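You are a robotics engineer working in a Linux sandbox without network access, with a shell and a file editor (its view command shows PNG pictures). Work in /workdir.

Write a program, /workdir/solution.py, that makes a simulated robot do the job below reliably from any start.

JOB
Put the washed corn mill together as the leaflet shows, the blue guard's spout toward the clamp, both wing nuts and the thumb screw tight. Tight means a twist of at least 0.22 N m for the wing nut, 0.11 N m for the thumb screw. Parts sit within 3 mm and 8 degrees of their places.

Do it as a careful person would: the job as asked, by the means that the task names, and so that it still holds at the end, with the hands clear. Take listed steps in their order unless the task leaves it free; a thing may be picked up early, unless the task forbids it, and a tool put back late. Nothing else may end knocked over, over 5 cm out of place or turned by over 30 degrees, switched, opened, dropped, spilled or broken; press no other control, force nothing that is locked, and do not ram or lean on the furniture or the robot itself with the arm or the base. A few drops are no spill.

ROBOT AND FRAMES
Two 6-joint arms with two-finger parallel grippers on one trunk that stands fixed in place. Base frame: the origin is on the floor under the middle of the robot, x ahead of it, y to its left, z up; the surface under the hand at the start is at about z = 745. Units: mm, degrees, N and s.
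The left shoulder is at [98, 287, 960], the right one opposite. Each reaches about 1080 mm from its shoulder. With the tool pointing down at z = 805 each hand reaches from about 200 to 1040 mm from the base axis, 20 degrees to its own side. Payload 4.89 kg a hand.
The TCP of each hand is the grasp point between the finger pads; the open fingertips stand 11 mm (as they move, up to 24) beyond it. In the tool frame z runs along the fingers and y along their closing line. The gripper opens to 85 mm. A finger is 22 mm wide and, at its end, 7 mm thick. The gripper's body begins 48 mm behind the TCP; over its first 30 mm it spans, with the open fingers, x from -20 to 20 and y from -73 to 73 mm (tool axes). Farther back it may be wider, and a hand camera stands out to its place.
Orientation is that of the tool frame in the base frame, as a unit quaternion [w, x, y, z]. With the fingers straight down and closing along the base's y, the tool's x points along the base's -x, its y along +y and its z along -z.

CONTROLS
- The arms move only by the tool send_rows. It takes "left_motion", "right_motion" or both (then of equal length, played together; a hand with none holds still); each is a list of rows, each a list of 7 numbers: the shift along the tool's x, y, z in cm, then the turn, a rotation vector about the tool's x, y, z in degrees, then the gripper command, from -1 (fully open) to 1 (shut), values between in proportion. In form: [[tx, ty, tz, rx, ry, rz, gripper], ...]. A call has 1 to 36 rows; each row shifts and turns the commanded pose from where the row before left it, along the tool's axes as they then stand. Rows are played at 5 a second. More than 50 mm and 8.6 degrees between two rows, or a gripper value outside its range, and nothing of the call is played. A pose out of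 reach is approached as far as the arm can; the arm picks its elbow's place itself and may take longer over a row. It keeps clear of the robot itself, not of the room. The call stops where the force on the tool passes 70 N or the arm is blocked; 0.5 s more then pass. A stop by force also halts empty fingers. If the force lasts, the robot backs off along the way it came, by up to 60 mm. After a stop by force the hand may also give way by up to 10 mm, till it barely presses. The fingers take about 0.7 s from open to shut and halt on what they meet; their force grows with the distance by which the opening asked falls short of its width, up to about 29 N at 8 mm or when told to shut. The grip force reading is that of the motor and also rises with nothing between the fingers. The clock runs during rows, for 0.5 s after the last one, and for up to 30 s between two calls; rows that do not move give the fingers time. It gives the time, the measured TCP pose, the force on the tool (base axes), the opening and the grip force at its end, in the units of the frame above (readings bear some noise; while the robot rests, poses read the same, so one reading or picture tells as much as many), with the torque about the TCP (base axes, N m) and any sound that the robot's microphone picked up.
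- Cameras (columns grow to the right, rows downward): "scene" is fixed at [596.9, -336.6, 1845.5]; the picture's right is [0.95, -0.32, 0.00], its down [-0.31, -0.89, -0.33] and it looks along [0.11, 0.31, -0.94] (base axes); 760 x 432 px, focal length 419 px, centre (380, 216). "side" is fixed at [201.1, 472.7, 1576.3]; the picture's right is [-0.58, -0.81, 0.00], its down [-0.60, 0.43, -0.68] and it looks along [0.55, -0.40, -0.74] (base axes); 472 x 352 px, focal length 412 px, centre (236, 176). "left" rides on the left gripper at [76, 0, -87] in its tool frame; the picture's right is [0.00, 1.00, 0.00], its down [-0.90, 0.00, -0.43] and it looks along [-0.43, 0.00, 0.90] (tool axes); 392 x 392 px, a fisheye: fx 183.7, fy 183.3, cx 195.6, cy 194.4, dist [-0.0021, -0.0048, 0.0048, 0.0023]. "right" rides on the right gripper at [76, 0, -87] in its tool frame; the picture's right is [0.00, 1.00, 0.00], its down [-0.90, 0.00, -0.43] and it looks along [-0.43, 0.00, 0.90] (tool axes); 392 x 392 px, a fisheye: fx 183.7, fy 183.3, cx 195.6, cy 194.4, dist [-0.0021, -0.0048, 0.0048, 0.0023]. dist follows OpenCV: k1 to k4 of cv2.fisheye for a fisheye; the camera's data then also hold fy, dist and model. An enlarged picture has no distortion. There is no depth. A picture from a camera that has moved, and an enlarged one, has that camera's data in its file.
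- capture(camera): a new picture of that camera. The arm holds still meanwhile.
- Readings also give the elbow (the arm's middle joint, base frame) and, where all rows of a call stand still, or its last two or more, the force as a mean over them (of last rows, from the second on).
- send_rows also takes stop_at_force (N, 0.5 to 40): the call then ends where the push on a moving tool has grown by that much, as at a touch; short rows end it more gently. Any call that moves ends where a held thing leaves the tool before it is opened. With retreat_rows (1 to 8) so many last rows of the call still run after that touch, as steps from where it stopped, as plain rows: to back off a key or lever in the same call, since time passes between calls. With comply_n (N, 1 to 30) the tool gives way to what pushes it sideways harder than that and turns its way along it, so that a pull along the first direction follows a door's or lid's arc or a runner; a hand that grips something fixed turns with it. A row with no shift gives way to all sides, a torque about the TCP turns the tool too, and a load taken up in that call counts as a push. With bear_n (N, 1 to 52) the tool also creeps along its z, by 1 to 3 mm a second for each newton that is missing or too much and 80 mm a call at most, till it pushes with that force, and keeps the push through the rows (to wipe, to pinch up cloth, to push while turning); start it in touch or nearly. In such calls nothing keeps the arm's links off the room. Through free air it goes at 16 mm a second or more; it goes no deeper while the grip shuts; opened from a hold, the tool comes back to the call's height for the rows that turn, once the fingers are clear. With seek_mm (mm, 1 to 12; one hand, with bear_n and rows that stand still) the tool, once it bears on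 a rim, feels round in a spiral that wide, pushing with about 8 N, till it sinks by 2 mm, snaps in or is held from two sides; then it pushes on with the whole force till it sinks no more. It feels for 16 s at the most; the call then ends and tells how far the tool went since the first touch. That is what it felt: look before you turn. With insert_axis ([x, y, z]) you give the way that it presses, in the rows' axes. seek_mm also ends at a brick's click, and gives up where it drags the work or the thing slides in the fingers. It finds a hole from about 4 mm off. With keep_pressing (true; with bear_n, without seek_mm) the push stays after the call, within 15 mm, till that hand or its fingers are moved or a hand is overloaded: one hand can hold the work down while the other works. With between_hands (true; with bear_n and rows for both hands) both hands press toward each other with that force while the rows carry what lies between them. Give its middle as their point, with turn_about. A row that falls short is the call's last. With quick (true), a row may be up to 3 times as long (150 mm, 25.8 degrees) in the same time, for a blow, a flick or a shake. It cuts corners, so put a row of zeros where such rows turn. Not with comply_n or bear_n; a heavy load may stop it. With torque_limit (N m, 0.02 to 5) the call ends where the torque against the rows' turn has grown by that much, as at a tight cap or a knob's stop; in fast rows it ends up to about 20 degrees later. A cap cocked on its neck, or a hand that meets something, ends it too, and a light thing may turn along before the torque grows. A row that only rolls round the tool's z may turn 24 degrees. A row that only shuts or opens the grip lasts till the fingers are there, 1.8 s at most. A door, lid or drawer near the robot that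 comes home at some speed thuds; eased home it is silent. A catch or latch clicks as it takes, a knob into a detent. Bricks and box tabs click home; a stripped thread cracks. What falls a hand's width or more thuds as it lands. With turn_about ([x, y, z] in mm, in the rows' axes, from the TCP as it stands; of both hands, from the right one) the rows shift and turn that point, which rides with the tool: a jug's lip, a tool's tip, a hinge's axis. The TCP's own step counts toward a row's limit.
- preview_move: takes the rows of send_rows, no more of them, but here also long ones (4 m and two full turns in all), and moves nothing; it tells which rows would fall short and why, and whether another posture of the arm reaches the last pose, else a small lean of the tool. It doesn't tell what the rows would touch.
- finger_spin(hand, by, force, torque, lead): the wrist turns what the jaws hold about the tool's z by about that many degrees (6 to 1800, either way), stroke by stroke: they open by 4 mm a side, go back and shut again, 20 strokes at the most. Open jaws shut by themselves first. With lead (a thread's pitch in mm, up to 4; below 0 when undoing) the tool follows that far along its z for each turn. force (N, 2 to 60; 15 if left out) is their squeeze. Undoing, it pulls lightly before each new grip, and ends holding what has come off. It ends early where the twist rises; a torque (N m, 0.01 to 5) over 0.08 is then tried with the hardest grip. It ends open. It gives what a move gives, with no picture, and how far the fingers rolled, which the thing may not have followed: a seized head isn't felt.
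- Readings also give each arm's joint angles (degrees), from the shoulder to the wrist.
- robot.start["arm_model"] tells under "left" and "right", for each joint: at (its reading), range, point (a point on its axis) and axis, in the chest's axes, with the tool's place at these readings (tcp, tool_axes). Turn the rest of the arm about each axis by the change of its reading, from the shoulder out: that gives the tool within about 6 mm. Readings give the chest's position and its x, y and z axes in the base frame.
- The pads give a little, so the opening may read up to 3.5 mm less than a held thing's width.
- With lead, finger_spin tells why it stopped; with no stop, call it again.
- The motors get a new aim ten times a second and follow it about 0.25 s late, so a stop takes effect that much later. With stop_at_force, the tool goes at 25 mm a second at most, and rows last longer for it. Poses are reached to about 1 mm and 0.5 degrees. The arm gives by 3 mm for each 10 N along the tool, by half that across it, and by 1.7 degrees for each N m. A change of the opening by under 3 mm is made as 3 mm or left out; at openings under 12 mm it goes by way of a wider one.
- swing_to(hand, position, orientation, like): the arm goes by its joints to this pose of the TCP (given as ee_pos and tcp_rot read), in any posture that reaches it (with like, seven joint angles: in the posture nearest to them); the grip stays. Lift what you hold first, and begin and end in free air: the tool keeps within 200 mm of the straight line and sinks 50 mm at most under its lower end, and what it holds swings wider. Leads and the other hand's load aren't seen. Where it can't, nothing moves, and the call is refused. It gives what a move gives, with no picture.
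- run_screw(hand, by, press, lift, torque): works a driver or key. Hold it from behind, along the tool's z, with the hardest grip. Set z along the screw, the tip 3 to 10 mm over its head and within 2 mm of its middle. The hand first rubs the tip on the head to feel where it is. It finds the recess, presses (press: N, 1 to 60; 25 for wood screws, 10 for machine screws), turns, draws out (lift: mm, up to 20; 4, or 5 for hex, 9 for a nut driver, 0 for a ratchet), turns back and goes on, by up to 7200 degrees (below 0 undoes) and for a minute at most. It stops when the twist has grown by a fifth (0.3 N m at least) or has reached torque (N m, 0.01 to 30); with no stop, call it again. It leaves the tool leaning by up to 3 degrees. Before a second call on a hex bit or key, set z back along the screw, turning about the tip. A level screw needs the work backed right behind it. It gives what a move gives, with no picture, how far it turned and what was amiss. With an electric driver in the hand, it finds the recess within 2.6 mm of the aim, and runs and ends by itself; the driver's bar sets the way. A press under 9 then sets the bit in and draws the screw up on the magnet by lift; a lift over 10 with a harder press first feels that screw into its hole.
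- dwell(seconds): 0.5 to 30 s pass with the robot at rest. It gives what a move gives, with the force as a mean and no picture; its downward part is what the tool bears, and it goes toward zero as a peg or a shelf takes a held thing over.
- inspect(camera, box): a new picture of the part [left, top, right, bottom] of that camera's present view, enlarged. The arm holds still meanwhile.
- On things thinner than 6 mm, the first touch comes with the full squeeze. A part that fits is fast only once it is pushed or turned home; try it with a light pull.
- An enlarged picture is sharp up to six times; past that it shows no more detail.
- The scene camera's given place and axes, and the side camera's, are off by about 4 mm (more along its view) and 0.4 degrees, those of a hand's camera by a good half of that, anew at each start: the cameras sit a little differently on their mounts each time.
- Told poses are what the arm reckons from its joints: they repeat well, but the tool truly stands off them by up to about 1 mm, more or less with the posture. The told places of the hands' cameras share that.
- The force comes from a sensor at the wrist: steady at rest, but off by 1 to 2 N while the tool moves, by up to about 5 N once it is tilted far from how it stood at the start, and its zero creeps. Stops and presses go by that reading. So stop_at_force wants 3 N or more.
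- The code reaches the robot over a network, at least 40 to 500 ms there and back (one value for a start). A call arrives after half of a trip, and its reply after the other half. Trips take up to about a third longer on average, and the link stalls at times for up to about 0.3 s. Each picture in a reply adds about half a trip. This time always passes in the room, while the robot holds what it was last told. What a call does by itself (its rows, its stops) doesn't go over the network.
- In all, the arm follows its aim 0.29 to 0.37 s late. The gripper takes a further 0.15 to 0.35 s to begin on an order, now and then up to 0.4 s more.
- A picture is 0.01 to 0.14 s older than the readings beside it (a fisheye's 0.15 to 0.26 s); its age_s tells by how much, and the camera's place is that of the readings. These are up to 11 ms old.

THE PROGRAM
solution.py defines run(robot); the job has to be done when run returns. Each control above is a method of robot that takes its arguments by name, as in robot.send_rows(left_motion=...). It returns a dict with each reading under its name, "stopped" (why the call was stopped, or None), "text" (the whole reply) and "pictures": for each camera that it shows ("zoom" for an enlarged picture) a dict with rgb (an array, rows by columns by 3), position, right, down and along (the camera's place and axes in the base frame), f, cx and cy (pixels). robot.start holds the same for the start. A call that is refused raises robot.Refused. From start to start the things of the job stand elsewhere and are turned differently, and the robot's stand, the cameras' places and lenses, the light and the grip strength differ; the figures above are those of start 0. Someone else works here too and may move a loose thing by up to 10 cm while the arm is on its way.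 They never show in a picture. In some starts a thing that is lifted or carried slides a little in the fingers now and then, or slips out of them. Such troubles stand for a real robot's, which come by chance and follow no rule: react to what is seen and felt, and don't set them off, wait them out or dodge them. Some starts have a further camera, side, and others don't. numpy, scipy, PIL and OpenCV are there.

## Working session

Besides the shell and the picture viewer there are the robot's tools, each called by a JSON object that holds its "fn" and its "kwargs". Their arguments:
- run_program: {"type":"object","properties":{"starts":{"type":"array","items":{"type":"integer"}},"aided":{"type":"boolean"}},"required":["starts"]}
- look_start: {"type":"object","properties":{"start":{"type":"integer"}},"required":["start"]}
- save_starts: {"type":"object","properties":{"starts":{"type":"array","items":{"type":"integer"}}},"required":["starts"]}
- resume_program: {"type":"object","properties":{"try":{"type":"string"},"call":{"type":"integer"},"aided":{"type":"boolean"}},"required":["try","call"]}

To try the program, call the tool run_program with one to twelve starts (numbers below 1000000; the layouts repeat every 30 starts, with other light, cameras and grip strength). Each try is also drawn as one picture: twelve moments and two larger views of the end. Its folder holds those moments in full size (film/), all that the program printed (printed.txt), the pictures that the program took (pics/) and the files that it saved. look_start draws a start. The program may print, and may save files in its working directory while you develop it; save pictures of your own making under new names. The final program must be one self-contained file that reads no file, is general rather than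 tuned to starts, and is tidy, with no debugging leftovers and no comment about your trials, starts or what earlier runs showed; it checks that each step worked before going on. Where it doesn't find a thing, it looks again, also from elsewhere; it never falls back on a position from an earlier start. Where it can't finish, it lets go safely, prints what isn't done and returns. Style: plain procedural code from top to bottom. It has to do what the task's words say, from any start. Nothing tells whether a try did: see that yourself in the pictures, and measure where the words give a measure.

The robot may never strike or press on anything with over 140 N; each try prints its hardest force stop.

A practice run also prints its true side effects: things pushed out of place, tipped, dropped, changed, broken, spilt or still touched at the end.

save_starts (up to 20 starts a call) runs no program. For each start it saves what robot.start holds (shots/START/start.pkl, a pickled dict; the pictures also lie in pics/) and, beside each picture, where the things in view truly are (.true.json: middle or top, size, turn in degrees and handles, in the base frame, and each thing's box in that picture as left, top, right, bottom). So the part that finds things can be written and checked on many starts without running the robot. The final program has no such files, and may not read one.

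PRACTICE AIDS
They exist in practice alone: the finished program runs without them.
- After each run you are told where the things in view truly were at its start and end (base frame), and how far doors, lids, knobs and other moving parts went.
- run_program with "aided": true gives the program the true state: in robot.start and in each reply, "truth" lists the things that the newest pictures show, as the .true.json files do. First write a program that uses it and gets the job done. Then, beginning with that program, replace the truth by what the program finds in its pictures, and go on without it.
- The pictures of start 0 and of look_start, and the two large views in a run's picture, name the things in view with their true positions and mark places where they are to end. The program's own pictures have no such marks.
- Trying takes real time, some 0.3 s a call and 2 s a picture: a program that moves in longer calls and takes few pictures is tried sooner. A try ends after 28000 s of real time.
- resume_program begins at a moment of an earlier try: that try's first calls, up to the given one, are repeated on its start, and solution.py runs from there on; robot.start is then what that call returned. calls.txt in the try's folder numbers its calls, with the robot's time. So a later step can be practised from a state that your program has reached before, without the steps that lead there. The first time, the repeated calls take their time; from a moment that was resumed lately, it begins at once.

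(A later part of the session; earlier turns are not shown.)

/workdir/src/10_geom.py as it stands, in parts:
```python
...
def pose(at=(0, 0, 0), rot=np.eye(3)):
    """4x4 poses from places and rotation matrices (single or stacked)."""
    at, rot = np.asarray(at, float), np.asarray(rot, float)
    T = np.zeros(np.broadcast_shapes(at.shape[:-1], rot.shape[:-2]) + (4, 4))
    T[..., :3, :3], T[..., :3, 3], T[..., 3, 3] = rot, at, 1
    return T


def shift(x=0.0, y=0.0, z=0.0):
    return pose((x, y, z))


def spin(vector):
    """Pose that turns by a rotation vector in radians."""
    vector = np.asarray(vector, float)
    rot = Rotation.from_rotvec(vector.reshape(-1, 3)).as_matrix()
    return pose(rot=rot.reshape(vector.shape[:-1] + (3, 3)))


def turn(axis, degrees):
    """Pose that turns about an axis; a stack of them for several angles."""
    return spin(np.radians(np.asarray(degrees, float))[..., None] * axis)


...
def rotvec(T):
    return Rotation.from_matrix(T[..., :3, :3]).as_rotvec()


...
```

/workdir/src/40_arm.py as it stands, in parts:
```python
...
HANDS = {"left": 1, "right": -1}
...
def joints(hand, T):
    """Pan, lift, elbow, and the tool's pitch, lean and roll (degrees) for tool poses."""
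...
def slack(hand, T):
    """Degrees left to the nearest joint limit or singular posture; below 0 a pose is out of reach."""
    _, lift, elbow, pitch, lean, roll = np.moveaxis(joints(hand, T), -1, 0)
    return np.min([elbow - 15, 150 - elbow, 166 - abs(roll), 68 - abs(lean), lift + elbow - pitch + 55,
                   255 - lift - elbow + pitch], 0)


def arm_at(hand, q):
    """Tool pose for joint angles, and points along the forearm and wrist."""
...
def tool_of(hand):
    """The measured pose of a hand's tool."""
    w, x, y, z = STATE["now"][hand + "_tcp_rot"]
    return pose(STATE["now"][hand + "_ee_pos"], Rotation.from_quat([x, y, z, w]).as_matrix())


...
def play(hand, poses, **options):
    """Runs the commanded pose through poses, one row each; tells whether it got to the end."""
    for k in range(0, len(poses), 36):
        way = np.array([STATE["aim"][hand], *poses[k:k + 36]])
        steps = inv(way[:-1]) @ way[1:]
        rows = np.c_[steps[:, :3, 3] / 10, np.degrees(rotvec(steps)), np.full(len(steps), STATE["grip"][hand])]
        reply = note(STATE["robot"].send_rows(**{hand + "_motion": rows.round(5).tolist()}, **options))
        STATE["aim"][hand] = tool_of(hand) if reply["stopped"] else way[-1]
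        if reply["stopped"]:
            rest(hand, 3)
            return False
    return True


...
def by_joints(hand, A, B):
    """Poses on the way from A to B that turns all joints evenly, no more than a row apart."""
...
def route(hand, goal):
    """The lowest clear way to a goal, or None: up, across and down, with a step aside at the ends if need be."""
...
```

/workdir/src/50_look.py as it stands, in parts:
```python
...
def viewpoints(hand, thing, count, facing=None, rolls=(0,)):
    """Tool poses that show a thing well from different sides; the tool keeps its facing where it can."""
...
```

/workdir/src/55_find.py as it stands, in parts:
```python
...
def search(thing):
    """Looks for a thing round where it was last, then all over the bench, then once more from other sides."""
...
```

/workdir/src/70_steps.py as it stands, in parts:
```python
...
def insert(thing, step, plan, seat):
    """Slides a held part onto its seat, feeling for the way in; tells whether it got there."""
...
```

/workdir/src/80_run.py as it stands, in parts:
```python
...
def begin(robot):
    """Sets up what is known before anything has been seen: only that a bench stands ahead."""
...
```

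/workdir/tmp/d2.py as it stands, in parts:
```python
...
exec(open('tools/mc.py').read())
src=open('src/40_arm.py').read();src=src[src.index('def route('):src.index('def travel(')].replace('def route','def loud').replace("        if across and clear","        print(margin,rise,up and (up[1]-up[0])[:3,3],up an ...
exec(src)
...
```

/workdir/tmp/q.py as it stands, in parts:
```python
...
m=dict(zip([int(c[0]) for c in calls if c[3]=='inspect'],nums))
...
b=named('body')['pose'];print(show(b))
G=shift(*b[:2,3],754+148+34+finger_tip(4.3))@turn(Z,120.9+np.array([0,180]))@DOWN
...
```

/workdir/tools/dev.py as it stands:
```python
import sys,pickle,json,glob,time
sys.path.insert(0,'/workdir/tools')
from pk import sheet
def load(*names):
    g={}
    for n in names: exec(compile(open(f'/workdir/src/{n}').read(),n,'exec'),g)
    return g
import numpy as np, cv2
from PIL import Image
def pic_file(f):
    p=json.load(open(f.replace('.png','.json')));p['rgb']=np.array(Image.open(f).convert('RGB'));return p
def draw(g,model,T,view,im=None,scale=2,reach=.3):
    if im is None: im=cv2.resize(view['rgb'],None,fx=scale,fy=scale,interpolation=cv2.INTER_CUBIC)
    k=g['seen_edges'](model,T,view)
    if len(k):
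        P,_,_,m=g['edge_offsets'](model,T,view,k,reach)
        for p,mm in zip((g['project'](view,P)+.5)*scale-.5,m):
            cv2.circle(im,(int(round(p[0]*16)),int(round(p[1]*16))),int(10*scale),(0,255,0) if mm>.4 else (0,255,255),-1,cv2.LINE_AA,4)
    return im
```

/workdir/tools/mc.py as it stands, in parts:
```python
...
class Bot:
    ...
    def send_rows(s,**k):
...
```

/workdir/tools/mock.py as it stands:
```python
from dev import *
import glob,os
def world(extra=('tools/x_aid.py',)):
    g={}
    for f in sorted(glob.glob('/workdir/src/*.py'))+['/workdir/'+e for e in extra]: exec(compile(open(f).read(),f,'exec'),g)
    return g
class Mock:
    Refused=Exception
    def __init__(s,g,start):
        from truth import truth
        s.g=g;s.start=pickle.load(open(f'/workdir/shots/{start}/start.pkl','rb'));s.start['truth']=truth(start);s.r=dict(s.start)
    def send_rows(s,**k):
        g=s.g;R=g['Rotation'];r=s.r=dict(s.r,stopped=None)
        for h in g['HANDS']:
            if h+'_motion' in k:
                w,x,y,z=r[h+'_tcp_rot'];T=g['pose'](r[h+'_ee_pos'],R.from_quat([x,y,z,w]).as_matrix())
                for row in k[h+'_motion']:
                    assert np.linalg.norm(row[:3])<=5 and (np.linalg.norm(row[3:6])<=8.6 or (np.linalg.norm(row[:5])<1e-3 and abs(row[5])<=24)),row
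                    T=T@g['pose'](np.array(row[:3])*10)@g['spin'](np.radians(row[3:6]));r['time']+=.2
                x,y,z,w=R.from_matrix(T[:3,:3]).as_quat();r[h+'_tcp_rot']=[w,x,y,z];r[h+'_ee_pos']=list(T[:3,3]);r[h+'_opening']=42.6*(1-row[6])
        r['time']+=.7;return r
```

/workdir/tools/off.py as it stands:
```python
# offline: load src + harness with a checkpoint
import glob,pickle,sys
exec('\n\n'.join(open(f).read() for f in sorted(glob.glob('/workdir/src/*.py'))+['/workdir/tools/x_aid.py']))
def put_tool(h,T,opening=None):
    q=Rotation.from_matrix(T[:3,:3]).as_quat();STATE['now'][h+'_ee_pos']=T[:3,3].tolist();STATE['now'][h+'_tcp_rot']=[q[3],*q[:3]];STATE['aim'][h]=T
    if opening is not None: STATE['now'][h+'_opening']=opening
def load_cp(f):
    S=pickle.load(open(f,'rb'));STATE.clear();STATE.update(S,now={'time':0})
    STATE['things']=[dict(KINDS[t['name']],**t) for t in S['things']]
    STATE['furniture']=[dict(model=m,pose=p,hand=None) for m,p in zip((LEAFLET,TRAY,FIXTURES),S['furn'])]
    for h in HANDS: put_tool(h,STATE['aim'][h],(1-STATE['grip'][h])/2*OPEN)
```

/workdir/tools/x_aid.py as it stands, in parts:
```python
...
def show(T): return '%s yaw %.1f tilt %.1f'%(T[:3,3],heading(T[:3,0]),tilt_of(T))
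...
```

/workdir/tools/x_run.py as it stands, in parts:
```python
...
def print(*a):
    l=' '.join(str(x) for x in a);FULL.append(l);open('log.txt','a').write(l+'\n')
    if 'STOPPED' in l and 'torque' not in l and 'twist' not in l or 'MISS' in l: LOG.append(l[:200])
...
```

{"fn": "resume_program", "kwargs": {"try": "051_start94", "call": 807}}

```text
start 94: the program ran to its end; ended at 1417 s after 3 calls; force stops 0; side effects: none; picture: runs/052_start94/film.png
truly, at the start (base frame, mm): mill body middle [880.0, -82.0, 826.0], turned 12.0 degrees; auger middle [871.0, -240.0, 769.0], turned 88.0 degrees; ring burr middle [789.0, 320.0, 758.0], turned 93.0 degrees; hub burr middle [835.0, 210.0, 763.0], turned -90.0 degrees; meal guard middle [876.0, 90.0, 765.0], turned 2.0 degrees; thrust ring middle [882.0, -471.0, 757.0], turned -157.0 degrees; mill spring middle [868.0, -397.0, 761.0], turned 52.0 degrees; thrust cup middle [1055.0, -355.0, 751.0], turned 3.0 degrees; mill yoke middle [980.0, 220.0, 779.0], turned 0.0 degrees; spacer sleeve middle [692.0, 339.0, 753.0], turned 87.0 degrees; fibre washer middle [755.0, 180.0, 766.0], turned -90.0 degrees; spacer sleeve middle [923.0, 349.0, 760.0], turned -13.0 degrees; fibre washer middle [755.0, 120.0, 766.0], turned -90.0 degrees; mill hopper middle [780.0, -329.0, 796.0], turned 90.0 degrees; wing nut middle [944.0, 280.0, 764.0], turned 82.0 degrees; wing nut middle [923.0, 174.0, 764.0], turned 176.0 degrees
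truly, at the end (base frame, mm): mill body middle [769.0, -73.0, 826.0], turned 120.0 degrees; auger middle [744.0, -32.0, 824.0], turned -20.0 degrees; ring burr middle [744.0, -31.0, 843.0], turned 60.0 degrees; hub burr middle [744.0, -32.0, 857.0], turned -111.0 degrees; meal guard middle [749.0, -41.0, 850.0], turned 119.0 degrees; thrust ring middle [744.0, -32.0, 870.0], turned -123.0 degrees; mill spring middle [745.0, -33.0, 880.0], turned 71.0 degrees; thrust cup middle [745.0, -32.0, 893.0], turned 92.0 degrees; mill yoke middle [744.0, -32.0, 894.0], turned -60.0 degrees; spacer sleeve middle [677.0, -71.0, 854.0], turned 121.0 degrees; spacer sleeve middle [812.0, 8.0, 854.0], turned -40.0 degrees; fibre washer middle [812.0, 8.0, 881.0], turned -114.0 degrees; mill hopper middle [780.0, -329.0, 796.0], turned 90.0 degrees; wing nut middle [812.0, 8.0, 893.0], turned 129.0 degrees; wing nut middle [677.0, -71.0, 893.0], turned 128.0 degrees; thumb screw middle [744.0, -32.0, 932.0], turned 61.0 degrees
]
right_wrist_torque: [-0.2, -0.09, 0.01]
right_opening: 42.0
right_gripper_force: 0.1
right_joint angles: [30.5, 44.4, 0.0, 52.3, 103.8, 126.6, -78.0]
right_elbow: [313.0, -263.0, 1264.1]
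right joints allow a turn about the tool's z of: [250.0, -90.0]
chest position: [0.1, 0.0, 960.0]
chest axes: [[1.0, 0.0, 0.0], [0.0, 1.0, 0.0], [0.0, 0.0, 1.0]]
STOPPED None
0 1414.0 [763.0, -18.4, 1037.2] [0.073, 0.758, -0.569, 0.31] [30.5, 44.4, 0.0, 52.4, 103.8, 126.6, -78.1] None
time: 1414.0
left_ee_pos: [477.4, 558.7, 1022.0]
left_tcp_rot: [0.002, -0.003, 1.0, 0.001]
left_ft_force: [-0.4, -0.2, -1.1]
left_mean force: [-0.39, -0.12, -1.18]
left_wrist_torque: [0.04, -0.05, -0.02]
left_opening: 84.8
left_gripper_force: 0.0
left_joint angles: [-36.2, -7.6, 0.0, 115.0, 107.6, 89.9, -35.8]
left_elbow: [19.2, 381.0, 1380.8]
right_ee_pos: [763.0, -18.4, 1037.2]
right_tcp_rot: [0.073, 0.758, -0.569, 0.31]
right_ft_force: [-0.1, 0.7, -0.5]
right_mean force: [-0.2, 0.75, -0.85]
right_wrist_torque: [-0.15, -0.04, 0.0]
right_opening: 42.0
right_gripper_force: 0.0
right_joint angl
1 1415.3 [763.0, -18.4, 1037.2] [0.073, 0.758, -0.569, 0.31] [30.5, 44.4, 0.0, 52.4, 103.8, 126.6, -78.1] None
time: 1415.3
left_ee_pos: [477.4, 558.7, 1022.0]
left_tcp_rot: [0.002, -0.003, 1.0, 0.001]
left_ft_force: [-0.8, -0.1, -1.2]
left_mean force: [-0.39, -0.13, -1.15]
left_wrist_torque: [0.03, -0.1, -0.01]
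left_opening: 84.8
left_gripper_force: 0.0
left_joint angles: [-36.2, -7.6, 0.0, 115.0, 107.6, 89.9, -35.8]
left_elbow: [19.2, 381.0, 1380.8]
right_ee_pos: [763.0, -18.4, 1037.2]
right_tcp_rot: [0.073, 0.758, -0.569, 0.31]
right_ft_force: [-0.1, 0.8, -0.9]
right_mean force: [-0.23, 0.73, -0.84]
right_wrist_torque: [-0.18, -0.06, 0.0]
right_opening: 42.0
right_gripper_force: 0.1
right_joint angl
2 1416.6 [763.0, -18.4, 1037.2] [0.073, 0.758, -0.569, 0.31] [30.5, 44.4, 0.0, 52.4, 103.8, 126.6, -78.1] None
time: 1416.6
left_ee_pos: [477.4, 558.7, 1022.0]
left_tcp_rot: [0.002, -0.003, 1.0, 0.001]
left_ft_force: [-0.2, -0.3, -1.3]
left_mean force: [-0.4, -0.1, -1.15]
left_wrist_torque: [0.05, -0.03, 0.0]
left_opening: 84.8
left_gripper_force: 0.0
left_joint angles: [-36.2, -7.6, 0.0, 115.0, 107.6, 89.9, -35.8]
left_elbow: [19.2, 381.0, 1380.8]
right_ee_pos: [763.0, -18.4, 1037.2]
right_tcp_rot: [0.073, 0.758, -0.569, 0.31]
right_ft_force: [-0.5, 0.7, -0.8]
right_mean force: [-0.26, 0.74, -0.83]
right_wrist_torque: [-0.17, -0.1, 0.03]
right_opening: 42.0
right_gripper_force: 0.1
right_joint angles:
```

```bash
cd /workdir; head -24 runs/052_start94/printed.txt | cut -c1-600
```

```text
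TEXT time: 1412.6
left_ee_pos: [477.4, 558.7, 1022.0]
left_tcp_rot: [0.002, -0.003, 1.0, 0.001]
left_ft_force: [-0.6, 0.0, -1.1]
left_wrist_torque: [0.01, -0.08, -0.01]
left_opening: 84.8
left_gripper_force: 0.1
left_joint angles: [-36.2, -7.6, 0.0, 115.0, 107.6, 90.0, -35.8]
left_elbow: [19.2, 381.0, 1380.8]
right_ee_pos: [763.0, -18.5, 1037.2]
right_tcp_rot: [0.073, 0.758, -0.57, 0.31]
right_ft_force: [-0.2, 0.9, -1.1]
right_wrist_torque: [-0.2, -0.09, 0.01]
right_opening: 42.0
right_gripper_force: 0.1
right_joint angles: [30.5, 44.4, 0.0, 52.3, 103.8, 126.6, -78.0]
right_elbow: [313.0, -263.0, 1264.1]
right joints allow a turn about the tool's z of: [250.0, -90.0]
chest position: [0.1, 0.0, 960.0]
chest axes: [[1.0, 0.0, 0.0], [0.0, 1.0, 0.0], [0.0, 0.0, 1.0]]
STOPPED None
0 1414.0 [763.0, -18.4, 1037.2] [0.073, 0.758, -0.569, 0.31] [30.5, 44.4, 0.0, 52.4, 103.8, 126.6, -78.1] None
time: 1414.0
left_ee_pos: [477.4, 558.7, 1022.0]
```

```bash
cd /workdir; cat >> tmp/q.py <<'E'
P={}
for c in (803,805,808,814,816):
    j=json.load(open(run+'/pics/%03d_zoom.json'%m[c]))
    R=np.array([j['right'],j['down'],j['along']]).T;P[c]=pose(j['position'],R)@inv(STATE['lens']['right'])
print('-----')
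d=inv(P[805])@P[808];print('moved',d[:3,3],np.degrees(rotvec(d)),np.degrees(np.linalg.norm(rotvec(d))))
for g in G:
    g=shift(z=45)@g;A=g@inv(d);print('implied aim',show(A),joints('right',A),'vs tool',np.degrees(rotvec(inv(A)@P[805])),(P[805]-A)[:3,3])
    d2=inv(P[805])@g;print('  needed',d2[:3,3],np.degrees(rotvec(d2)))
E
./py tmp/q.py | sed -n '/-----/,$p'; sed -n 785,812p runs/051_start94/calls.txt | tr '\n' ';'
```

```text
-----
moved [-11.64 -10.45  68.91] [-26.75 -31.5   33.81] 53.39112062825529
implied aim [ 704.39  -44.75 1061.85] yaw -30.0 tilt 139.3 [ 25.3   23.2   91.91 -37.61 -16.86 136.7 ] vs tool [-15.16  36.43  -5.39] [-3.12 47.37  4.62]
  needed [-43.3   11.5   69.05] [-21.37 -71.34  25.33]
implied aim [ 784.61  -18.02 1061.85] yaw 150.0 tilt 139.3 [ 16.38  68.42   0.    39.36  11.29 -36.1 ] vs tool [136.09 -18.45 -93.35] [-83.34  20.65   4.62]
  needed [-43.3   11.5   69.05] [  91.86  -27.51 -123.61]
785 1374.5 s send_rows;786 1378.0 s send_rows;787 1378.0 s inspect;788 1379.1 s send_rows;789 1380.6 s send_rows;790 1382.2 s send_rows;791 1382.2 s inspect;792 1383.5 s send_rows;793 1383.6 s inspect;794 1390.8 s send_rows;795 1390.8 s inspect;796 1392.0 s inspect;797 1393.1 s send_rows;798 1395.8 s send_rows;799 1397.2 s send_rows;800 1398.2 s send_rows;801 1399.8 s send_rows;802 1401.3 s send_rows;803 1401.4 s inspect;804 1403.2 s send_rows;805 1403.2 s inspect;806 1410.2 s send_rows;807 1412.6 s send_rows;808 1412.7 s inspect;809 1416.6 s send_rows;810 1417.9 s send_rows;811 1418.8 s send_rows;812 1420.4 s send_rows;
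```

```bash
cd /workdir; cat >> tmp/q.py <<'E'
print('=====')
th=[t for t in STATE['things'] if t['name']=='thumb screw'][0]
th['pose']=b@shift(z=155)@turn(Z,-59.1-120.1+180);th['pose']=shift(744,-31.5,909)@turn(Z,61)
put_tool('right',P[803],OPEN)
STATE['grip']['right']=-1
part=dict(th,pieces=[th])
F=P[803].copy()
for yaw in (61,):
    V=viewpoints('right',part,2,F)
    for T in V: print('view',show(T),(T@STATE['lens']['right'])[:3,3],joints('right',T),slack('right',T))
    for T in V:
        if np.linalg.norm((T-P[803])[:3,3])>10:
            w=route('right',T)
            for A in w: print('   ',show(A),joints('right',A))
            aim=T;tool=P[805];off=tool[:3,3]-aim[:3,3];A=pose(.9*off)@aim@spin(.6*rotvec(inv(aim)@tool))
            g=shift(z=45)@G[0]
            print('end if C persists',show(T@inv(A)@g),'| if reset',show(tool@inv(A)@g),'| real',show(P[808]))
# solve for C
from scipy.optimize import least_squares
def f(x):
    C=pose(x[:3])@P[805]@spin(x[3:]/100);tool=P[805];off=tool[:3,3]-C[:3,3];A=pose(.9*off)@C@spin(.6*rotvec(inv(C)@tool));E=inv(P[808])@C@inv(A)@shift(z=45)@G[0]
    return np.r_[E[:3,3],100*rotvec(E)]
x=least_squares(f,np.zeros(6)).x;C=pose(x[:3])@P[805]@spin(x[3:]/100);print('C',show(C),joints('right',C),(C@STATE['lens']['right'])[:3,3])
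E
./py tmp/q.py | sed -n '/=====/,$p'
```

```text
=====
view [697.4    0.82 967.81] yaw -32.8 tilt 105.5 [ 640.36   28.33 1065.05] [ 39.52  51.23  83.28 -54.37 -62.66 146.14] 5.342677576559417
view [ 793.68  -37.11 1016.12] yaw -146.6 tilt 158.8 [ 744.   -107.08 1094.24] [12.25 51.04 35.36  5.81 20.42 22.67] 20.356050131434102
    [ 697.53    1.79 1000.19] yaw -32.8 tilt 105.5 [ 39.57  48.31  83.04 -54.31 -62.7  146.06]
    [ 697.53    1.79 1033.52] yaw -32.8 tilt 105.5 [ 39.57  45.42  82.57 -54.31 -62.7  146.06]
    [ 697.53    1.79 1066.86] yaw -32.8 tilt 105.5 [ 39.57  42.74  81.72 -54.31 -62.7  146.06]
    [ 716.59    7.08 1061.73] yaw -41.7 tilt 108.3 [ 38.48  43.15  79.42 -51.91 -59.37 141.13]
    [ 734.35   11.36 1056.28] yaw -47.9 tilt 111.3 [ 37.39  43.56  77.11 -49.5  -56.05 136.19]
    [ 750.78   14.68 1050.6 ] yaw -52.3 tilt 114.3 [ 36.3   43.97  74.81 -47.09 -52.73 131.26]
    [ 765.82   17.08 1044.81] yaw -55.8 tilt 117.6 [ 35.2   44.38  72.51 -44.69 -49.4  126.32]
    [ 779.43   18.6  1039.02] yaw -58.6 tilt 120.9 [ 34.11  44.79  70.21 -42.28 -46.08 121.39]
    [ 791.56   19.3  1033.34] yaw -61.1 tilt 124.3 [ 33.02  45.2   67.91 -39.88 -42.75 116.45]
    [ 802.22   19.23 1027.88] yaw -63.5 tilt 127.8 [ 31.92  45.61  65.61 -37.47 -39.43 111.51]
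    [ 811.39   18.48 1022.77] yaw -65.9 tilt 131.4 [ 30.83  46.02  63.31 -35.07 -36.1  106.58]
    [ 819.08   17.1  1018.1 ] yaw -68.3 tilt 135.1 [ 29.74  46.43  61.01 -32.67 -32.78 101.64]
    [ 825.31   15.17 1013.98] yaw -70.9 tilt 138.8 [ 28.65  46.85  58.71 -30.26 -29.45  96.71]
    [ 830.12   12.76 1010.51] yaw -73.7 tilt 142.5 [ 27.55  47.26  56.4  -27.86 -26.13  91.77]
    [ 833.56    9.94 1007.79] yaw -76.8 tilt 146.3 [ 26.46  47.67  54.1  -25.45 -22.8   86.83]
    [ 835.69    6.79 1005.9 ] yaw -80.1 tilt 150.2 [ 25.37  48.08  51.8  -23.05 -19.48  81.9 ]
    [ 836.57    3.37 1004.92] yaw -83.9 tilt 154.0 [ 24.28  48.49  49.5  -20.64 -16.15  76.96]
    [ 836.3    -0.24 1004.93] yaw -88.0 tilt 157.8 [ 23.18  48.9   47.2  -18.24 -12.83  72.03]
    [ 834.96   -3.99 1005.97] yaw -92.5 tilt 161.6 [ 22.09  49.31  44.9  -15.83  -9.5   67.09]
    [ 832.66   -7.82 1008.11] yaw -97.5 tilt 165.2 [ 21.    49.72  42.6  -13.43  -6.18  62.15]
    [ 829.51  -11.68 1011.39] yaw -102.8 tilt 168.6 [ 19.9   50.13  40.3  -11.02  -2.85  57.22]
    [ 825.62  -15.53 1015.82] yaw -108.5 tilt 171.4 [18.81 50.54 38.   -8.62  0.47 52.28]
    [ 821.11  -19.33 1021.43] yaw -114.6 tilt 172.7 [17.72 50.95 35.7  -6.21  3.8  47.35]
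    [ 816.11  -23.07 1028.22] yaw -120.9 tilt 171.9 [16.63 51.36 33.39 -3.81  7.12 42.41]
    [ 810.74  -26.71 1036.18] yaw -127.4 tilt 169.5 [15.53 51.77 31.09 -1.4  10.45 37.47]
    [ 805.13  -30.27 1045.3 ] yaw -133.8 tilt 166.2 [14.44 52.18 28.79  1.   13.77 32.54]
    [ 799.41  -33.73 1055.54] yaw -140.3 tilt 162.6 [13.35 52.6  26.49  3.4  17.1  27.6 ]
    [ 793.68  -37.11 1066.86] yaw -146.6 tilt 158.8 [12.25 53.01 24.19  5.81 20.42 22.67]
    [ 793.68  -37.11 1041.49] yaw -146.6 tilt 158.8 [12.25 51.67 30.46  5.81 20.42 22.67]
    [ 793.68  -37.11 1016.12] yaw -146.6 tilt 158.8 [12.25 51.04 35.36  5.81 20.42 22.67]
end if C persists [796.27 -18.5  946.38] yaw -141.4 tilt 126.3 | if reset [ 764.75  -16.63 1037.9 ] yaw -8.1 tilt 142.9 | real [ 762.1   -17.01 1036.34] yaw -78.9 tilt 142.9
C [ 715.85   49.88 1049.76] yaw 125.9 tilt 44.8 [ 38.21  95.01   0.   178.67 -44.76 -87.41] [ 646.9  142.9 1042.1]
```

```bash
cd /workdir; cat > solution.py <<'E'
def short(r):
    return "\n".join(l for l in r["text"].split("\n") if not l.startswith(("left", "chest", "right_ft", "right_wrist", "right_open", "right_grip", "right_mean")))
def run(robot):
    print("KEYS", [k for k in robot.start if not k.startswith(("left", "right"))], robot.start.get("stopped"))
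    print(short(robot.start))
    r = robot.send_rows(right_motion=[[0, 0, 0, 0, 0, 0, -1]] * 3)
    print("REST", r["stopped"], short(r))
E
```

```text
(no output)
```

{"fn": "resume_program", "kwargs": {"try": "051_start94", "call": 804}}

```text
start 94: the program ran to its end; ended at 1405 s after 1 calls; force stops 0; side effects: none; picture: runs/053_start94/film.png
truly, at the start (base frame, mm): mill body middle [880.0, -82.0, 826.0], turned 12.0 degrees; auger middle [871.0, -240.0, 769.0], turned 88.0 degrees; ring burr middle [789.0, 320.0, 758.0], turned 93.0 degrees; hub burr middle [835.0, 210.0, 763.0], turned -90.0 degrees; meal guard middle [876.0, 90.0, 765.0], turned 2.0 degrees; thrust ring middle [882.0, -471.0, 757.0], turned -157.0 degrees; mill spring middle [868.0, -397.0, 761.0], turned 52.0 degrees; thrust cup middle [1055.0, -355.0, 751.0], turned 3.0 degrees; mill yoke middle [980.0, 220.0, 779.0], turned 0.0 degrees; spacer sleeve middle [692.0, 339.0, 753.0], turned 87.0 degrees; fibre washer middle [755.0, 180.0, 766.0], turned -90.0 degrees; spacer sleeve middle [923.0, 349.0, 760.0], turned -13.0 degrees; fibre washer middle [755.0, 120.0, 766.0], turned -90.0 degrees; mill hopper middle [780.0, -329.0, 796.0], turned 90.0 degrees; wing nut middle [944.0, 280.0, 764.0], turned 82.0 degrees; wing nut middle [923.0, 174.0, 764.0], turned 176.0 degrees
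truly, at the end (base frame, mm): mill body middle [769.0, -73.0, 826.0], turned 120.0 degrees; auger middle [744.0, -32.0, 824.0], turned -20.0 degrees; ring burr middle [744.0, -31.0, 843.0], turned 60.0 degrees; hub burr middle [744.0, -32.0, 857.0], turned -111.0 degrees; meal guard middle [749.0, -41.0, 850.0], turned 119.0 degrees; thrust ring middle [744.0, -32.0, 870.0], turned -123.0 degrees; mill spring middle [745.0, -33.0, 880.0], turned 71.0 degrees; thrust cup middle [745.0, -32.0, 893.0], turned 92.0 degrees; mill yoke middle [744.0, -32.0, 894.0], turned -60.0 degrees; spacer sleeve middle [677.0, -71.0, 854.0], turned 121.0 degrees; fibre washer middle [677.0, -71.0, 881.0], turned -105.0 degrees; spacer sleeve middle [812.0, 8.0, 854.0], turned -40.0 degrees; fibre washer middle [812.0, 8.0, 881.0], turned -114.0 degrees; mill hopper middle [780.0, -329.0, 796.0], turned 90.0 degrees; wing nut middle [812.0, 8.0, 893.0], turned 129.0 degrees; wing nut middle [677.0, -71.0, 893.0], turned 128.0 degrees
KEYS ['stopped', 'text', 'time', 'chest position', 'chest axes', 'pictures', 'arm_model'] None
time: 1403.2
right_ee_pos: [702.5, 1.6, 1067.8]
right_tcp_rot: [0.134, 0.773, -0.204, 0.585]
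right_joint angles: [39.2, 42.7, 0.0, 81.1, 177.3, 152.1, -145.0]
right_elbow: [279.0, -232.0, 1273.1]
right hand out of reach, approached as far as the arm can: row 4 (row 4: the arm would meet the robot's body; short by 17.0 mm and 4.0 degrees)
right joints allow a turn about the tool's z of: [0.0, -30.0]
REST None time: 1404.5
right_ee_pos: [702.5, 1.7, 1067.5]
right_tcp_rot: [0.134, 0.773, -0.204, 0.585]
right_joint angles: [39.2, 42.7, 0.0, 81.1, 177.4, 152.1, -145.0]
right_elbow: [278.9, -232.1, 1272.2]
right joints allow a turn about the tool's z of: [0.0, -30.0]
```

```bash
cd /workdir
grep -rh "out of reach" runs/*/printed.txt runs/*/log.txt 2>/dev/null | cut -c1-220 | sort | uniq | head -20
cat > tmp/zone.py <<'E'
def run(robot):
    import re,pickle
    begin(robot);R={}
    shown=0
    for hand,ws in (('right',(100,60,20,-20,-50,140,180,220,250)),('left',(100,180))):
        for w in ws:
            q=np.array([-8*HANDS[hand]*-1*0,15,75,90-w,0,0.])
            ok=play(hand,by_joints(hand,STATE['aim'][hand],arm_at(hand,q)[0]))
            t=STATE['now']['text']
            print(hand,w,ok,STATE['now'][hand+'_joint angles'],[l for l in t.split('\n') if 'reach' in l])
            if 'reach' in t:
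                STATE['aim'][hand]=tool_of(hand);continue
            for sign in (1,-1):
                out=[]
                for r in range(-165,166,15):
                    way=np.array([STATE['aim'][hand]]+[arm_at(hand,q+[0,0,0,0,sign*l,r])[0] for l in range(0,76,3)])
                    steps=inv(way[:-1])@way[1:]
                    rows=np.c_[steps[:,:3,3]/10,np.degrees(rotvec(steps)),np.full(len(steps),-1)]
                    rep=robot.preview_move(**{hand+'_motion':rows.round(5).tolist()})
                    txt='\n'.join(l for l in rep['text'].split('\n') if not l.startswith(('left_','right_','chest','time')))
                    m=re.search(r'rows? (\d+)',txt)
                    if shown<2 and m or (r==-165 and w==100 and sign==1): print(txt);shown+=bool(m)
                    R[hand,w,sign,r]=txt
                    out.append(3*(int(m.group(1))-1) if m else 99)
                print('  ',sign,' '.join('%2d'%v for v in out))
        play(hand,by_joints(hand,STATE['aim'][hand],arm_at(hand,np.array([40*HANDS[hand],0,90,0,0,0.]))[0]))
    pickle.dump(R,open('zone.pkl','wb'))
E
./py tools/build.py tools/x_aid.py tmp/zone.py; python3 -c "import ast;ast.parse(open('solution.py').read())"; cat tools/build.py
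```

```text
      TEXT left hand out of reach, approached as far as the arm can: row 1 (row 1: joint 6 at its end (1 is at the shoulder); short by 1.0 mm and 4.0 degrees) / left joints allow a turn about the tool's z of: [0.0, -350.
right hand out of reach, approached as far as the arm can: row 4 (row 4: the arm would meet the robot's body; short by 17.0 mm and 4.0 degrees)
import sys,glob,base64,pickle
args=sys.argv[1:];tail=''
for a in [a for a in args if a.endswith('.pkl')]:
    args.remove(a);b=open(a,'rb').read();tail='\nSAVED=%r\n'%base64.b64encode(b);print('resume at call',pickle.loads(b)['calls'])
files=sorted(glob.glob('/workdir/src/*.py'))+args
open('/workdir/solution.py','w').write('\n\n'.join(open(f).read() for f in files)+tail)
```

{"fn": "run_program", "kwargs": {"starts": [0], "aided": true}}

```text
start 0: the program ran to its end; ended at 98 s after 519 calls; force stops 0; side effects: none; picture: runs/054_start0/film.png
truly, at the start (base frame, mm): mill body middle [804.0, -9.0, 826.0], turned -15.0 degrees; auger middle [1050.0, -290.0, 759.0], turned 179.0 degrees; ring burr middle [795.0, 394.0, 757.0], turned 165.0 degrees; hub burr middle [862.0, 310.0, 763.0], turned 92.0 degrees; meal guard middle [854.0, 175.0, 765.0], turned -171.0 degrees; thrust ring middle [841.0, -461.0, 757.0], turned -143.0 degrees; mill spring middle [879.0, -374.0, 761.0], turned 174.0 degrees; thrust cup middle [775.0, -170.0, 760.0], turned -173.0 degrees; mill yoke middle [930.0, 270.0, 779.0], turned 0.0 degrees; spacer sleeve middle [638.0, 327.0, 753.0], turned 91.0 degrees; fibre washer middle [705.0, 230.0, 766.0], turned -90.0 degrees; spacer sleeve middle [703.0, 331.0, 769.0], turned -115.0 degrees; fibre washer middle [705.0, 170.0, 766.0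], turned -90.0 degrees; mill hopper middle [730.0, -279.0, 796.0], turned 90.0 degrees; wing nut middle [876.0, 375.0, 764.0], turned -144.0 degrees; wing nut middle [1010.0, 231.0, 755.0], turned 42.0 degrees
truly, at the end (base frame, mm): mill body middle [804.0, -9.0, 826.0], turned -15.0 degrees; auger middle [1050.0, -290.0, 759.0], turned 179.0 degrees; ring burr middle [795.0, 394.0, 757.0], turned 165.0 degrees; hub burr middle [862.0, 310.0, 763.0], turned 92.0 degrees; meal guard middle [854.0, 175.0, 765.0], turned -171.0 degrees; thrust ring middle [841.0, -461.0, 757.0], turned -143.0 degrees; mill spring middle [879.0, -374.0, 761.0], turned 174.0 degrees; thrust cup middle [775.0, -170.0, 760.0], turned -173.0 degrees; mill yoke middle [930.0, 270.0, 779.0], turned 0.0 degrees; spacer sleeve middle [638.0, 327.0, 753.0], turned 91.0 degrees; fibre washer middle [705.0, 230.0, 766.0], turned -90.0 degrees; spacer sleeve middle [703.0, 331.0, 769.0], turned -115.0 degrees; fibre washer middle [705.0, 170.0, 766.0], turned -90.0 degrees; mill hopper middle [730.0, -279.0, 796.0], turned 90.0 degrees; wing nut middle [876.0, 375.0, 764.0], turned -144.0 degrees; wing nut middle [1010.0, 231.0, 755.0], turned 42.0 degrees
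 the tool turned by [6.0, 4.0, -13.0] degrees about the base axes)
right hand would fall short: row 23, 24, 25, 26 (row 23: the arm would meet the robot's body; short by 15.0 mm and 4.0 degrees; no clear posture reaches the last pose from here; it does with the tool turned by [12.0, 3.0, -8.0] degrees about the base axes)
   -1 99 99 99 99 72 66 60 60 60 63 99 99 99 99 99 99 72 63 60 60 60 63 99
right 60 True [-0.1, 14.8, 0.0, 75.1, 60.2, 89.9, -0.2] []
   1 99 99 99 99 99 99 99 99 99 99 99 99 99 99 99 99 99 99 99 99 99 99 99
   -1 99 99 99 99 75 69 63 63 63 66 99 99 99 99 99 99 75 66 63 63 63 66 99
right 20 True [0.0, 14.9, 0.0, 75.0, 20.1, 90.0, -0.3] []
   1 99 99 99 99 99 99 99 99 99 99 99 99 99 99 99 99 99 99 99 99 99 99 99
   -1 99 99 99 69 60 51 51 51 54 72 99 99 99 99 99 69 60 51 51 51 54 72 99
right -20 True [0.0, 15.0, 0.0, 75.1, -20.0, 90.0, 0.2] []
   1 99 99 99 99 99 99 99 99 99 99 99 99 99 99 99 99 99 99 99 99 99 99 99
   -1 12 12 18 27 24 21 18 15  9  6  6  6 12 12 18 27 24 21 18 15  9  6  6
right -50 True [0.1, 15.0, 0.0, 74.9, -49.9, 90.1, 0.0] []
   1 99 99 99 99 99 99 99 99 99 99 99 99 99 99 99 99 99 99 99 99 99 99 99
   -1 12 12 15 18 21 27 30 33 30 24 18 15 12 12 15 18 21 27 30 33 30 24 18
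right 140 True [0.0, 14.9, 0.0, 75.1, 140.0, 90.0, 0.1] []
   1 99 99 99 99 99 99 99 99 99 99 99 99 99 99 99 99 99 99 99 99 99 99 99
   -1 99 99 99 99 69 63 57 57 57 63 99 99 99 99 99 99 69 63 57 57 57 63 99
right 180 True [0.1, 14.9, 0.0, 75.0, 179.7, 90.3, -0.1] []
   1 99 99 99 99 99 99 99 99 99 99 99 99 99 99 99 99 99 99 99 99 99 99 99
   -1 99 99 99 99 69 63 60 60 60 99 99 99 99 99 99 99 69 63 60 60 60 99 99
right 220 True [0.1, 15.1, 0.0, 75.0, 220.2, 90.3, 0.0] []
   1 99 99 99 99 99 99 99 99 99 99 99 99 99 99 99 99 99 99 99 99 99 99 99
   -1 99 99 99 99 72 66 63 63 63 66 69 75 99 99 99 99 72 66 63 63 63 66 69
right 250 True [0.0, 14.8, 0.0, 75.5, 249.9, 89.9, -0.1] []
   1 99 99 99 99 99 99 99 99 99 99 99 99 99 99 99 99 99 99 99 99 99 99 99
   -1 63 72 75 75 72 66 63 60 57 57 57 57 63 72 75 75 72 66 63 60 57 57 57
left 100 True [0.0, 15.0, 0.0, 75.0, 100.0, 90.1, 0.0] []
every row is in reach
   1 99 63 60 60 60 63 72 99 99 99 99 99 99 60 60 60 60 66 72 99 99 99 99
   -1 99 99 99 99 99 99 99 99 99 99 99 99 99 99 99 99 99 99 99 99 99 99 99
left 180 True [0.0, 15.0, 0.0, 75.0, 179.9, 90.0, 0.0] []
   1 99 99 60 60 60 63 69 99 99 99 99 99 99 99 60 60 60 63 69 99 99 99 99
   -1 99 99 99 99 99 99 99 99 99 99 99 99 99 99 99 99 99 99 99 99 99 99 99
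```

```bash
cd /workdir; sed -n 1,60p tools/mc.py; cp -r src tmp/src_051
```

```text
# planning Monte Carlo with perfect perception: mc.py seed0 seed1 [near]
import sys,time,io
exec(open('/workdir/tools/off.py').read())
real_print=print;LOGS=[]
class Bot:
    Refused=ZeroDivisionError;width=0
    def send_rows(s,**k):
        r=dict(STATE['now'],stopped=None)
        for h in HANDS:
            if h+'_motion' in k:
                T=tool_of(h)
                for row in k[h+'_motion']:
                    assert np.linalg.norm(row[:3])<=5 and (np.linalg.norm(row[3:6])<=8.6 or (np.linalg.norm(row[:5])<1e-3 and abs(row[5])<=24)),row
                    T=T@pose(np.array(row[:3])*10)@spin(np.radians(row[3:6]));r['time']+=.2
                x,y,z,w=Rotation.from_matrix(T[:3,:3]).as_quat();r[h+'_tcp_rot']=[w,x,y,z];r[h+'_ee_pos']=list(T[:3,3]);r[h+'_opening']=42.6*(1-row[6]) if row[6]<1 else s.width
        r['time']+=.7;return r
def trace(tag,*a):
    if tag=='plan':
        th,p=a;LOGS.append(('MILL' if th['name']=='body' else 'plan')+' %s'%(p and '%s pick %.0f(%.0f) place %.0f w %.0f cost %.1f'%(p['hand'],180-tilt_of(th['pose']@p['hold']),(th['pose']@p['hold'])[2,0]*10,180-tilt_of(p['goal']@p['hold']),p['width'],p['cost'])))
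    if tag=='nudge':
        LOGS.append('NUDGE %s'%(a[1] if a[1] is None else a[1].round()))
        if a[1] is None: raise RuntimeError('no plan')
def picture(*a): return {}
def recognise(t,v): return t['pose'],.7
def grounded(t,T,v): return T
def centre(*a): return True
def in_hand(t): return True
def search(t): LOGS.append('SEARCH');return True
def run_down(*a): return True
def seated(thing,seat,hand):
    body=named('body');thing.update(pose=body['pose']@seat,seat=None)
    part=patch(thing,(0,0,112),28) if thing['name']=='auger' else dict(thing,pieces=[thing])
    if len(look_at(hand,part,2,tool_of(hand),spare=55))<2: LOGS.append('FEWVIEWS');return False
    thing['seat']=seat;return True
_pick,_route=pick,route
def pick(t,p,l): STATE['robot'].width=p['width'];return _pick(t,p,l)
def route(h,g):
    w=_route(h,g)
    if w is None: LOGS.append('NOROUTE')
    return w
LIES={'auger':[(.25,UPRIGHT),(.75,turn(Y,90)@turn(Z,42))],'sleeve':[(.6,UPRIGHT),(.4,turn(X,90))],'thumb screw':[(1,turn(X,104))],'yoke':[(.85,UPRIGHT),(.15,turn(Y,95))],
 'wing nut':[(.7,UPRIGHT),(.25,turn(X,122)),(.05,turn(X,180))],'cup':[(.8,UPRIGHT),(.2,turn(X,180))],'hopper':[(1,turn(X,72))]}
def scatter(thing,rng,near=False):
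    L=LIES.get(thing['name'],[(1,UPRIGHT)]);R=L[rng.choice(len(L),p=[p for p,_ in L])][1];m=thing['model'];tree=KDTree(obstacles([thing]))
    while True:
        T=turn(Z,rng.uniform(0,360))@R@pose(-m['middle']);T=shift(z=-carry(T,m['hull'])[:,2].min())@T
        p=carry(STATE['bench'],(rng.uniform(-190,200),rng.uniform(-440,450),0))
        if near: p=carry(named('body')['pose'],(rng.uniform(-140,100),rng.uniform(-110,110),0))
        if p[0]>1058: continue
        T=pose((p[0],p[1],0))@T;P=carry(T,m['rough']);f=floor_under(P[P[:,2]<9])
        if np.ptp(f)>0 : continue
        T=shift(z=f[0])@T
        d=tree.query(carry(T,m['rough']))[0].min()
        if d>(3 if near else 15) and (thing['name']!='body' or f[0]>750): thing['pose']=T;return
CPS=sorted(glob.glob('/workdir/runs/03[5-9]*/cp_survey.pkl')+glob.glob('/workdir/runs/0[4-9]*/cp_survey.pkl'))
def setup(seed,near):
    rng=np.random.default_rng(seed);load_cp(CPS[seed%len(CPS)] if seed<1000 else 'runs/037_start7/cp_survey.pkl');STATE['robot']=Bot()
    STATE['fisheye']=None
    for t in STATE['things']:
        if t['name'] not in('body','hopper','washer'): t['pose']=None
```

```bash
cd /workdir; sed -n 60,100p tools/mc.py; nproc; free -g | head -2; ls tmp/*mc* 2>/dev/null
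cat > tmp/e.py <<'E'
import sys; sys.path.insert(0,'tools'); from sub import sub
sub('src/40_arm.py',
('''    """Degrees left to the nearest joint limit or singular posture; below 0 a pose is out of reach."""
    _, lift, elbow, pitch, lean, roll = np.moveaxis(joints(hand, T), -1, 0)
    return np.min([elbow - 15, 150 - elbow, 166 - abs(roll), 68 - abs(lean), lift + elbow - pitch + 55,
                   255 - lift - elbow + pitch], 0)
''','''    """Degrees left to a joint's end, a singular posture or the own forearm; below 0 a pose is out of reach."""
    _, lift, elbow, pitch, lean, roll = np.moveaxis(joints(hand, T), -1, 0)
    bend, inward = lift + elbow - pitch, lean * HANDS[hand]
    return np.min([elbow - 15, 150 - elbow, 166 - abs(roll), bend + 55, 255 - bend, 68 + inward, 56 - inward,
                   bend + 22 - inward], 0)
'''),
('''        STATE["aim"][hand] = tool_of(hand) if reply["stopped"] else way[-1]
        if reply["stopped"]:
''','''        cut_short = reply["stopped"] or "out of reach" in reply["text"]
        STATE["aim"][hand] = tool_of(hand) if cut_short else way[-1]
        if cut_short:
'''))
sub('tools/x_aid.py',("            return r\n        return call","            if k=='send_rows' and 'out of reach' in r['text']: print('   call',s.n,'STOPPED SHORT',[l for l in r['text'].split('\\n') if 'out of reach' in l])\n            return r\n        return call"))
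sub('tools/mc.py',("r=dict(STATE['now'],stopped=None)","r=dict(STATE['now'],stopped=None,text='')"))
E
./py tmp/e.py; grep -n "text" tools/mock.py | head -3
```

```text
        if t['name'] not in('body','hopper','washer'): t['pose']=None
    for t in STATE['things']:
        if t['pose'] is None: scatter(t,rng)
    return rng
def main(seeds,near,only=None):
  for seed in seeds:
    rng=setup(seed,near);t00=time.time()
    try: stand_mill(6)
    except RuntimeError as e: real_print(seed,'BODY',e,LOGS);LOGS.clear();continue
    for k,step in enumerate(STEPS):
        thing=next(t for t in STATE['things'] if t['name']==step['part'] and t['seat'] is None);LOGS.clear();t0=time.time()
        if near: scatter(thing,rng,True)
        loc=carry(inv(STATE['bench']),middle_of(thing)).round();tilt=tilt_of(thing['pose']);err=''
        pickle.dump((k,{a:b for a,b in STATE.items() if a not in('robot','things','furniture')},[{a:b for a,b in t.items() if a not in KINDS['body']} for t in STATE['things']]),open('/workdir/tmp/mc/%d_%d_%d.pkl'%(near,seed,k),'wb'))
        try:
            if only is None or k in only: do_step(step)
        except RuntimeError as e: err='FAIL '+str(e)
        if thing['seat'] is None:
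            thing.update(hand=None,pose=seat_of(step));thing['seat']=inv(named('body')['pose'])@thing['pose']
            for h in HANDS: put_tool(h,pose((480,560*HANDS[h],1020))@DOWN,OPEN);STATE['grip'][h]=-1.
        if err or any(l[0].isupper() for l in LOGS) or len(LOGS)>3 or time.time()-t0>40 or (only and k in only): real_print(seed,k,step['part'],loc,'%.0f'%tilt,err,'|',' ; '.join(LOGS[:9]).replace('plan ',''),'%.0fs'%(time.time()-t0),flush=True)
    real_print('seed',seed,'done %.0fs'%(time.time()-t00),flush=True)
def again(near,seed,k):
    setup(seed,near);k,S,T=pickle.load(open('/workdir/tmp/mc/%d_%d_%d.pkl'%(near,seed,k),'rb'));STATE.update(S);STATE['things']=[dict(KINDS[t['name']],**t) for t in T]
    return next(t for t in STATE['things'] if t['name']==STEPS[k]['part'] and t['seat'] is None),STEPS[k]
if __name__=='__main__' and len(sys.argv)>3: main(range(int(sys.argv[1]),int(sys.argv[2])),int(sys.argv[3]),[int(a) for a in sys.argv[4:]] or None)
2
               total        used        free      shared  buff/cache   available
Mem:               3           0           3           0           0           3
tmp/mc0.txt
tmp/mc1.txt
tmp/mc2.txt

tmp/mc:
0_0_0.pkl
0_0_1.pkl
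0_0_10.pkl
0_0_11.pkl
0_0_12.pkl
0_0_13.pkl
0_0_14.pkl
0_0_15.pkl
0_0_2.pkl
0_0_3.pkl
0_0_4.pkl
0_0_5.pkl
0_0_6.pkl
0_0_7.pkl
0_0_8.pkl
0_0_9.pkl
0_10_0.pkl
0_10_1.pkl
0_10_10.pkl
0_10_11.pkl
0_10_12.pkl
0_10_13.pkl
0_10_14.pkl
0_10_15.pkl
0_10_2.pkl
0_10_3.pkl
0_10_4.pkl
0_10_5.pkl
0_10_6.pkl
0_10_7.pkl
0_10_8.pkl
0_10_9.pkl
0_11_0.pkl
0_11_1.pkl
0_11_10.pkl
0_11_11.pkl
0_11_12.pkl
0_11_13.pkl
0_11_14.pkl
0_11_15.pkl
0_11_2.pkl
0_11_3.pkl
0_11_4.pkl
0_11_5.pkl
0_11_6.pkl
0_11_7.pkl
0_11_8.pkl
0_11_9.pkl
0_12_0.pkl
0_12_1.pkl
0_12_10.pkl
0_12_11.pkl
0_12_12.pkl
0_12_13.pkl
0_12_14.pkl
0_12_15.pkl
0_12_2.pkl
0_12_3.pkl
0_12_4.pkl
0_12_5.pkl
0_12_6.pkl
0_12_7.pkl
0_12_8.pkl
0_12_9.pkl
0_13_0.pkl
0_13_1.pkl
0_13_10.pkl
0_13_11.pkl
0_13_12.pkl
0_13_13.pkl
0_13_14.pkl
0_13_15.pkl
0_13_2.pkl
0_13_3.pkl
0_13_4.pkl
0_13_5.pkl
0_13_6.pkl
0_13_7.pkl
0_13_8.pkl
0_13_9.pkl
0_14_0.pkl
0_14_1.pkl
0_14_10.pkl
0_14_11.pkl
0_14_12.pkl
0_14_13.pkl
0_14_14.pkl
0_14_15.pkl
0_14_2.pkl
0_14_3.pkl
0_14_4.pkl
0_14_5.pkl
0_14_6.pkl
0_14_7.pkl
0_14_8.pkl
0_14_9.pkl
0_15_0.pkl
0_15_1.pkl
0_15_10.pkl
0_15_11.pkl
0_15_12.pkl
0_15_13.pkl
0_15_14.pkl
0_15_15.pkl
0_15_2.pkl
0_15_3.pkl
0_15_4.pkl
0_15_5.pkl
0_15_6.pkl
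0_15_7.pkl
0_15_8.pkl
0_15_9.pkl
0_1_0.pkl
0_1_1.pkl
0_1_10.pkl
0_1_11.pkl
0_1_12.pkl
0_1_13.pkl
0_1_14.pkl
0_1_15.pkl
0_1_2.pkl
0_1_3.pkl
0_1_4.pkl
0_1_5.pkl
0_1_6.pkl
0_1_7.pkl
0_1_8.pkl
0_1_9.pkl
0_2_0.pkl
0_2_1.pkl
0_2_10.pkl
0_2_11.pkl
0_2_12.pkl
0_2_13.pkl
0_2_14.pkl
0_2_15.pkl
0_2_2.pkl
0_2_3.pkl
0_2_4.pkl
0_2_5.pkl
0_2_6.pkl
0_2_7.pkl
0_2_8.pkl
0_2_9.pkl
0_30_0.pkl
0_30_1.pkl
0_30_10.pkl
0_30_11.pkl
0_30_12.pkl
0_30_13.pkl
0_30_14.pkl
0_30_15.pkl
0_30_2.pkl
0_30_3.pkl
0_30_4.pkl
0_30_5.pkl
0_30_6.pkl
0_30_7.pkl
0_30_8.pkl
0_30_9.pkl
0_4_0.pkl
0_4_1.pkl
0_4_10.pkl
0_4_11.pkl
0_4_12.pkl
0_4_13.pkl
0_4_14.pkl
0_4_15.pkl
0_4_2.pkl
0_4_3.pkl
0_4_4.pkl
0_4_5.pkl
0_4_6.pkl
0_4_7.pkl
0_4_8.pkl
0_4_9.pkl
0_5_0.pkl
0_5_1.pkl
0_5_10.pkl
0_5_11.pkl
0_5_12.pkl
0_5_13.pkl
0_5_14.pkl
0_5_15.pkl
0_5_2.pkl
0_5_3.pkl
0_5_4.pkl
0_5_5.pkl
0_5_6.pkl
0_5_7.pkl
0_5_8.pkl
0_5_9.pkl
0_6_0.pkl
0_6_1.pkl
0_6_10.pkl
0_6_11.pkl
0_6_12.pkl
0_6_13.pkl
0_6_14.pkl
0_6_15.pkl
0_6_2.pkl
0_6_3.pkl
0_6_4.pkl
0_6_5.pkl
0_6_6.pkl
0_6_7.pkl
0_6_8.pkl
0_6_9.pkl
0_7_0.pkl
0_7_1.pkl
0_7_10.pkl
0_7_11.pkl
0_7_12.pkl
0_7_13.pkl
0_7_14.pkl
0_7_15.pkl
0_7_2.pkl
0_7_3.pkl
0_7_4.pkl
0_7_5.pkl
0_7_6.pkl
0_7_7.pkl
0_7_8.pkl
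0_7_9.pkl
0_8_0.pkl
0_8_1.pkl
0_8_10.pkl
0_8_11.pkl
0_8_12.pkl
0_8_13.pkl
0_8_14.pkl
0_8_15.pkl
0_8_2.pkl
0_8_3.pkl
0_8_4.pkl
0_8_5.pkl
0_8_6.pkl
0_8_7.pkl
0_8_8.pkl
0_8_9.pkl
0_9_0.pkl
0_9_1.pkl
0_9_10.pkl
0_9_11.pkl
0_9_12.pkl
0_9_13.pkl
0_9_14.pkl
0_9_15.pkl
0_9_2.pkl
0_9_3.pkl
0_9_4.pkl
0_9_5.pkl
0_9_6.pkl
0_9_7.pkl
0_9_8.pkl
0_9_9.pkl
1_20_0.pkl
1_20_1.pkl
1_20_10.pkl
1_20_11.pkl
1_20_12.pkl
1_20_13.pkl
1_20_14.pkl
1_20_15.pkl
1_20_2.pkl
1_20_3.pkl
1_20_4.pkl
1_20_5.pkl
1_20_6.pkl
1_20_7.pkl
1_20_8.pkl
1_20_9.pkl
1_21_0.pkl
1_21_1.pkl
1_21_10.pkl
1_21_11.pkl
1_21_12.pkl
1_21_13.pkl
1_21_14.pkl
1_21_15.pkl
1_21_2.pkl
1_21_3.pkl
1_21_4.pkl
1_21_5.pkl
1_21_6.pkl
1_21_7.pkl
1_21_8.pkl
1_21_9.pkl
1_22_0.pkl
1_22_1.pkl
1_22_2.pkl
1_22_3.pkl
1_22_4.pkl
1_22_5.pkl
1_22_6.pkl
```

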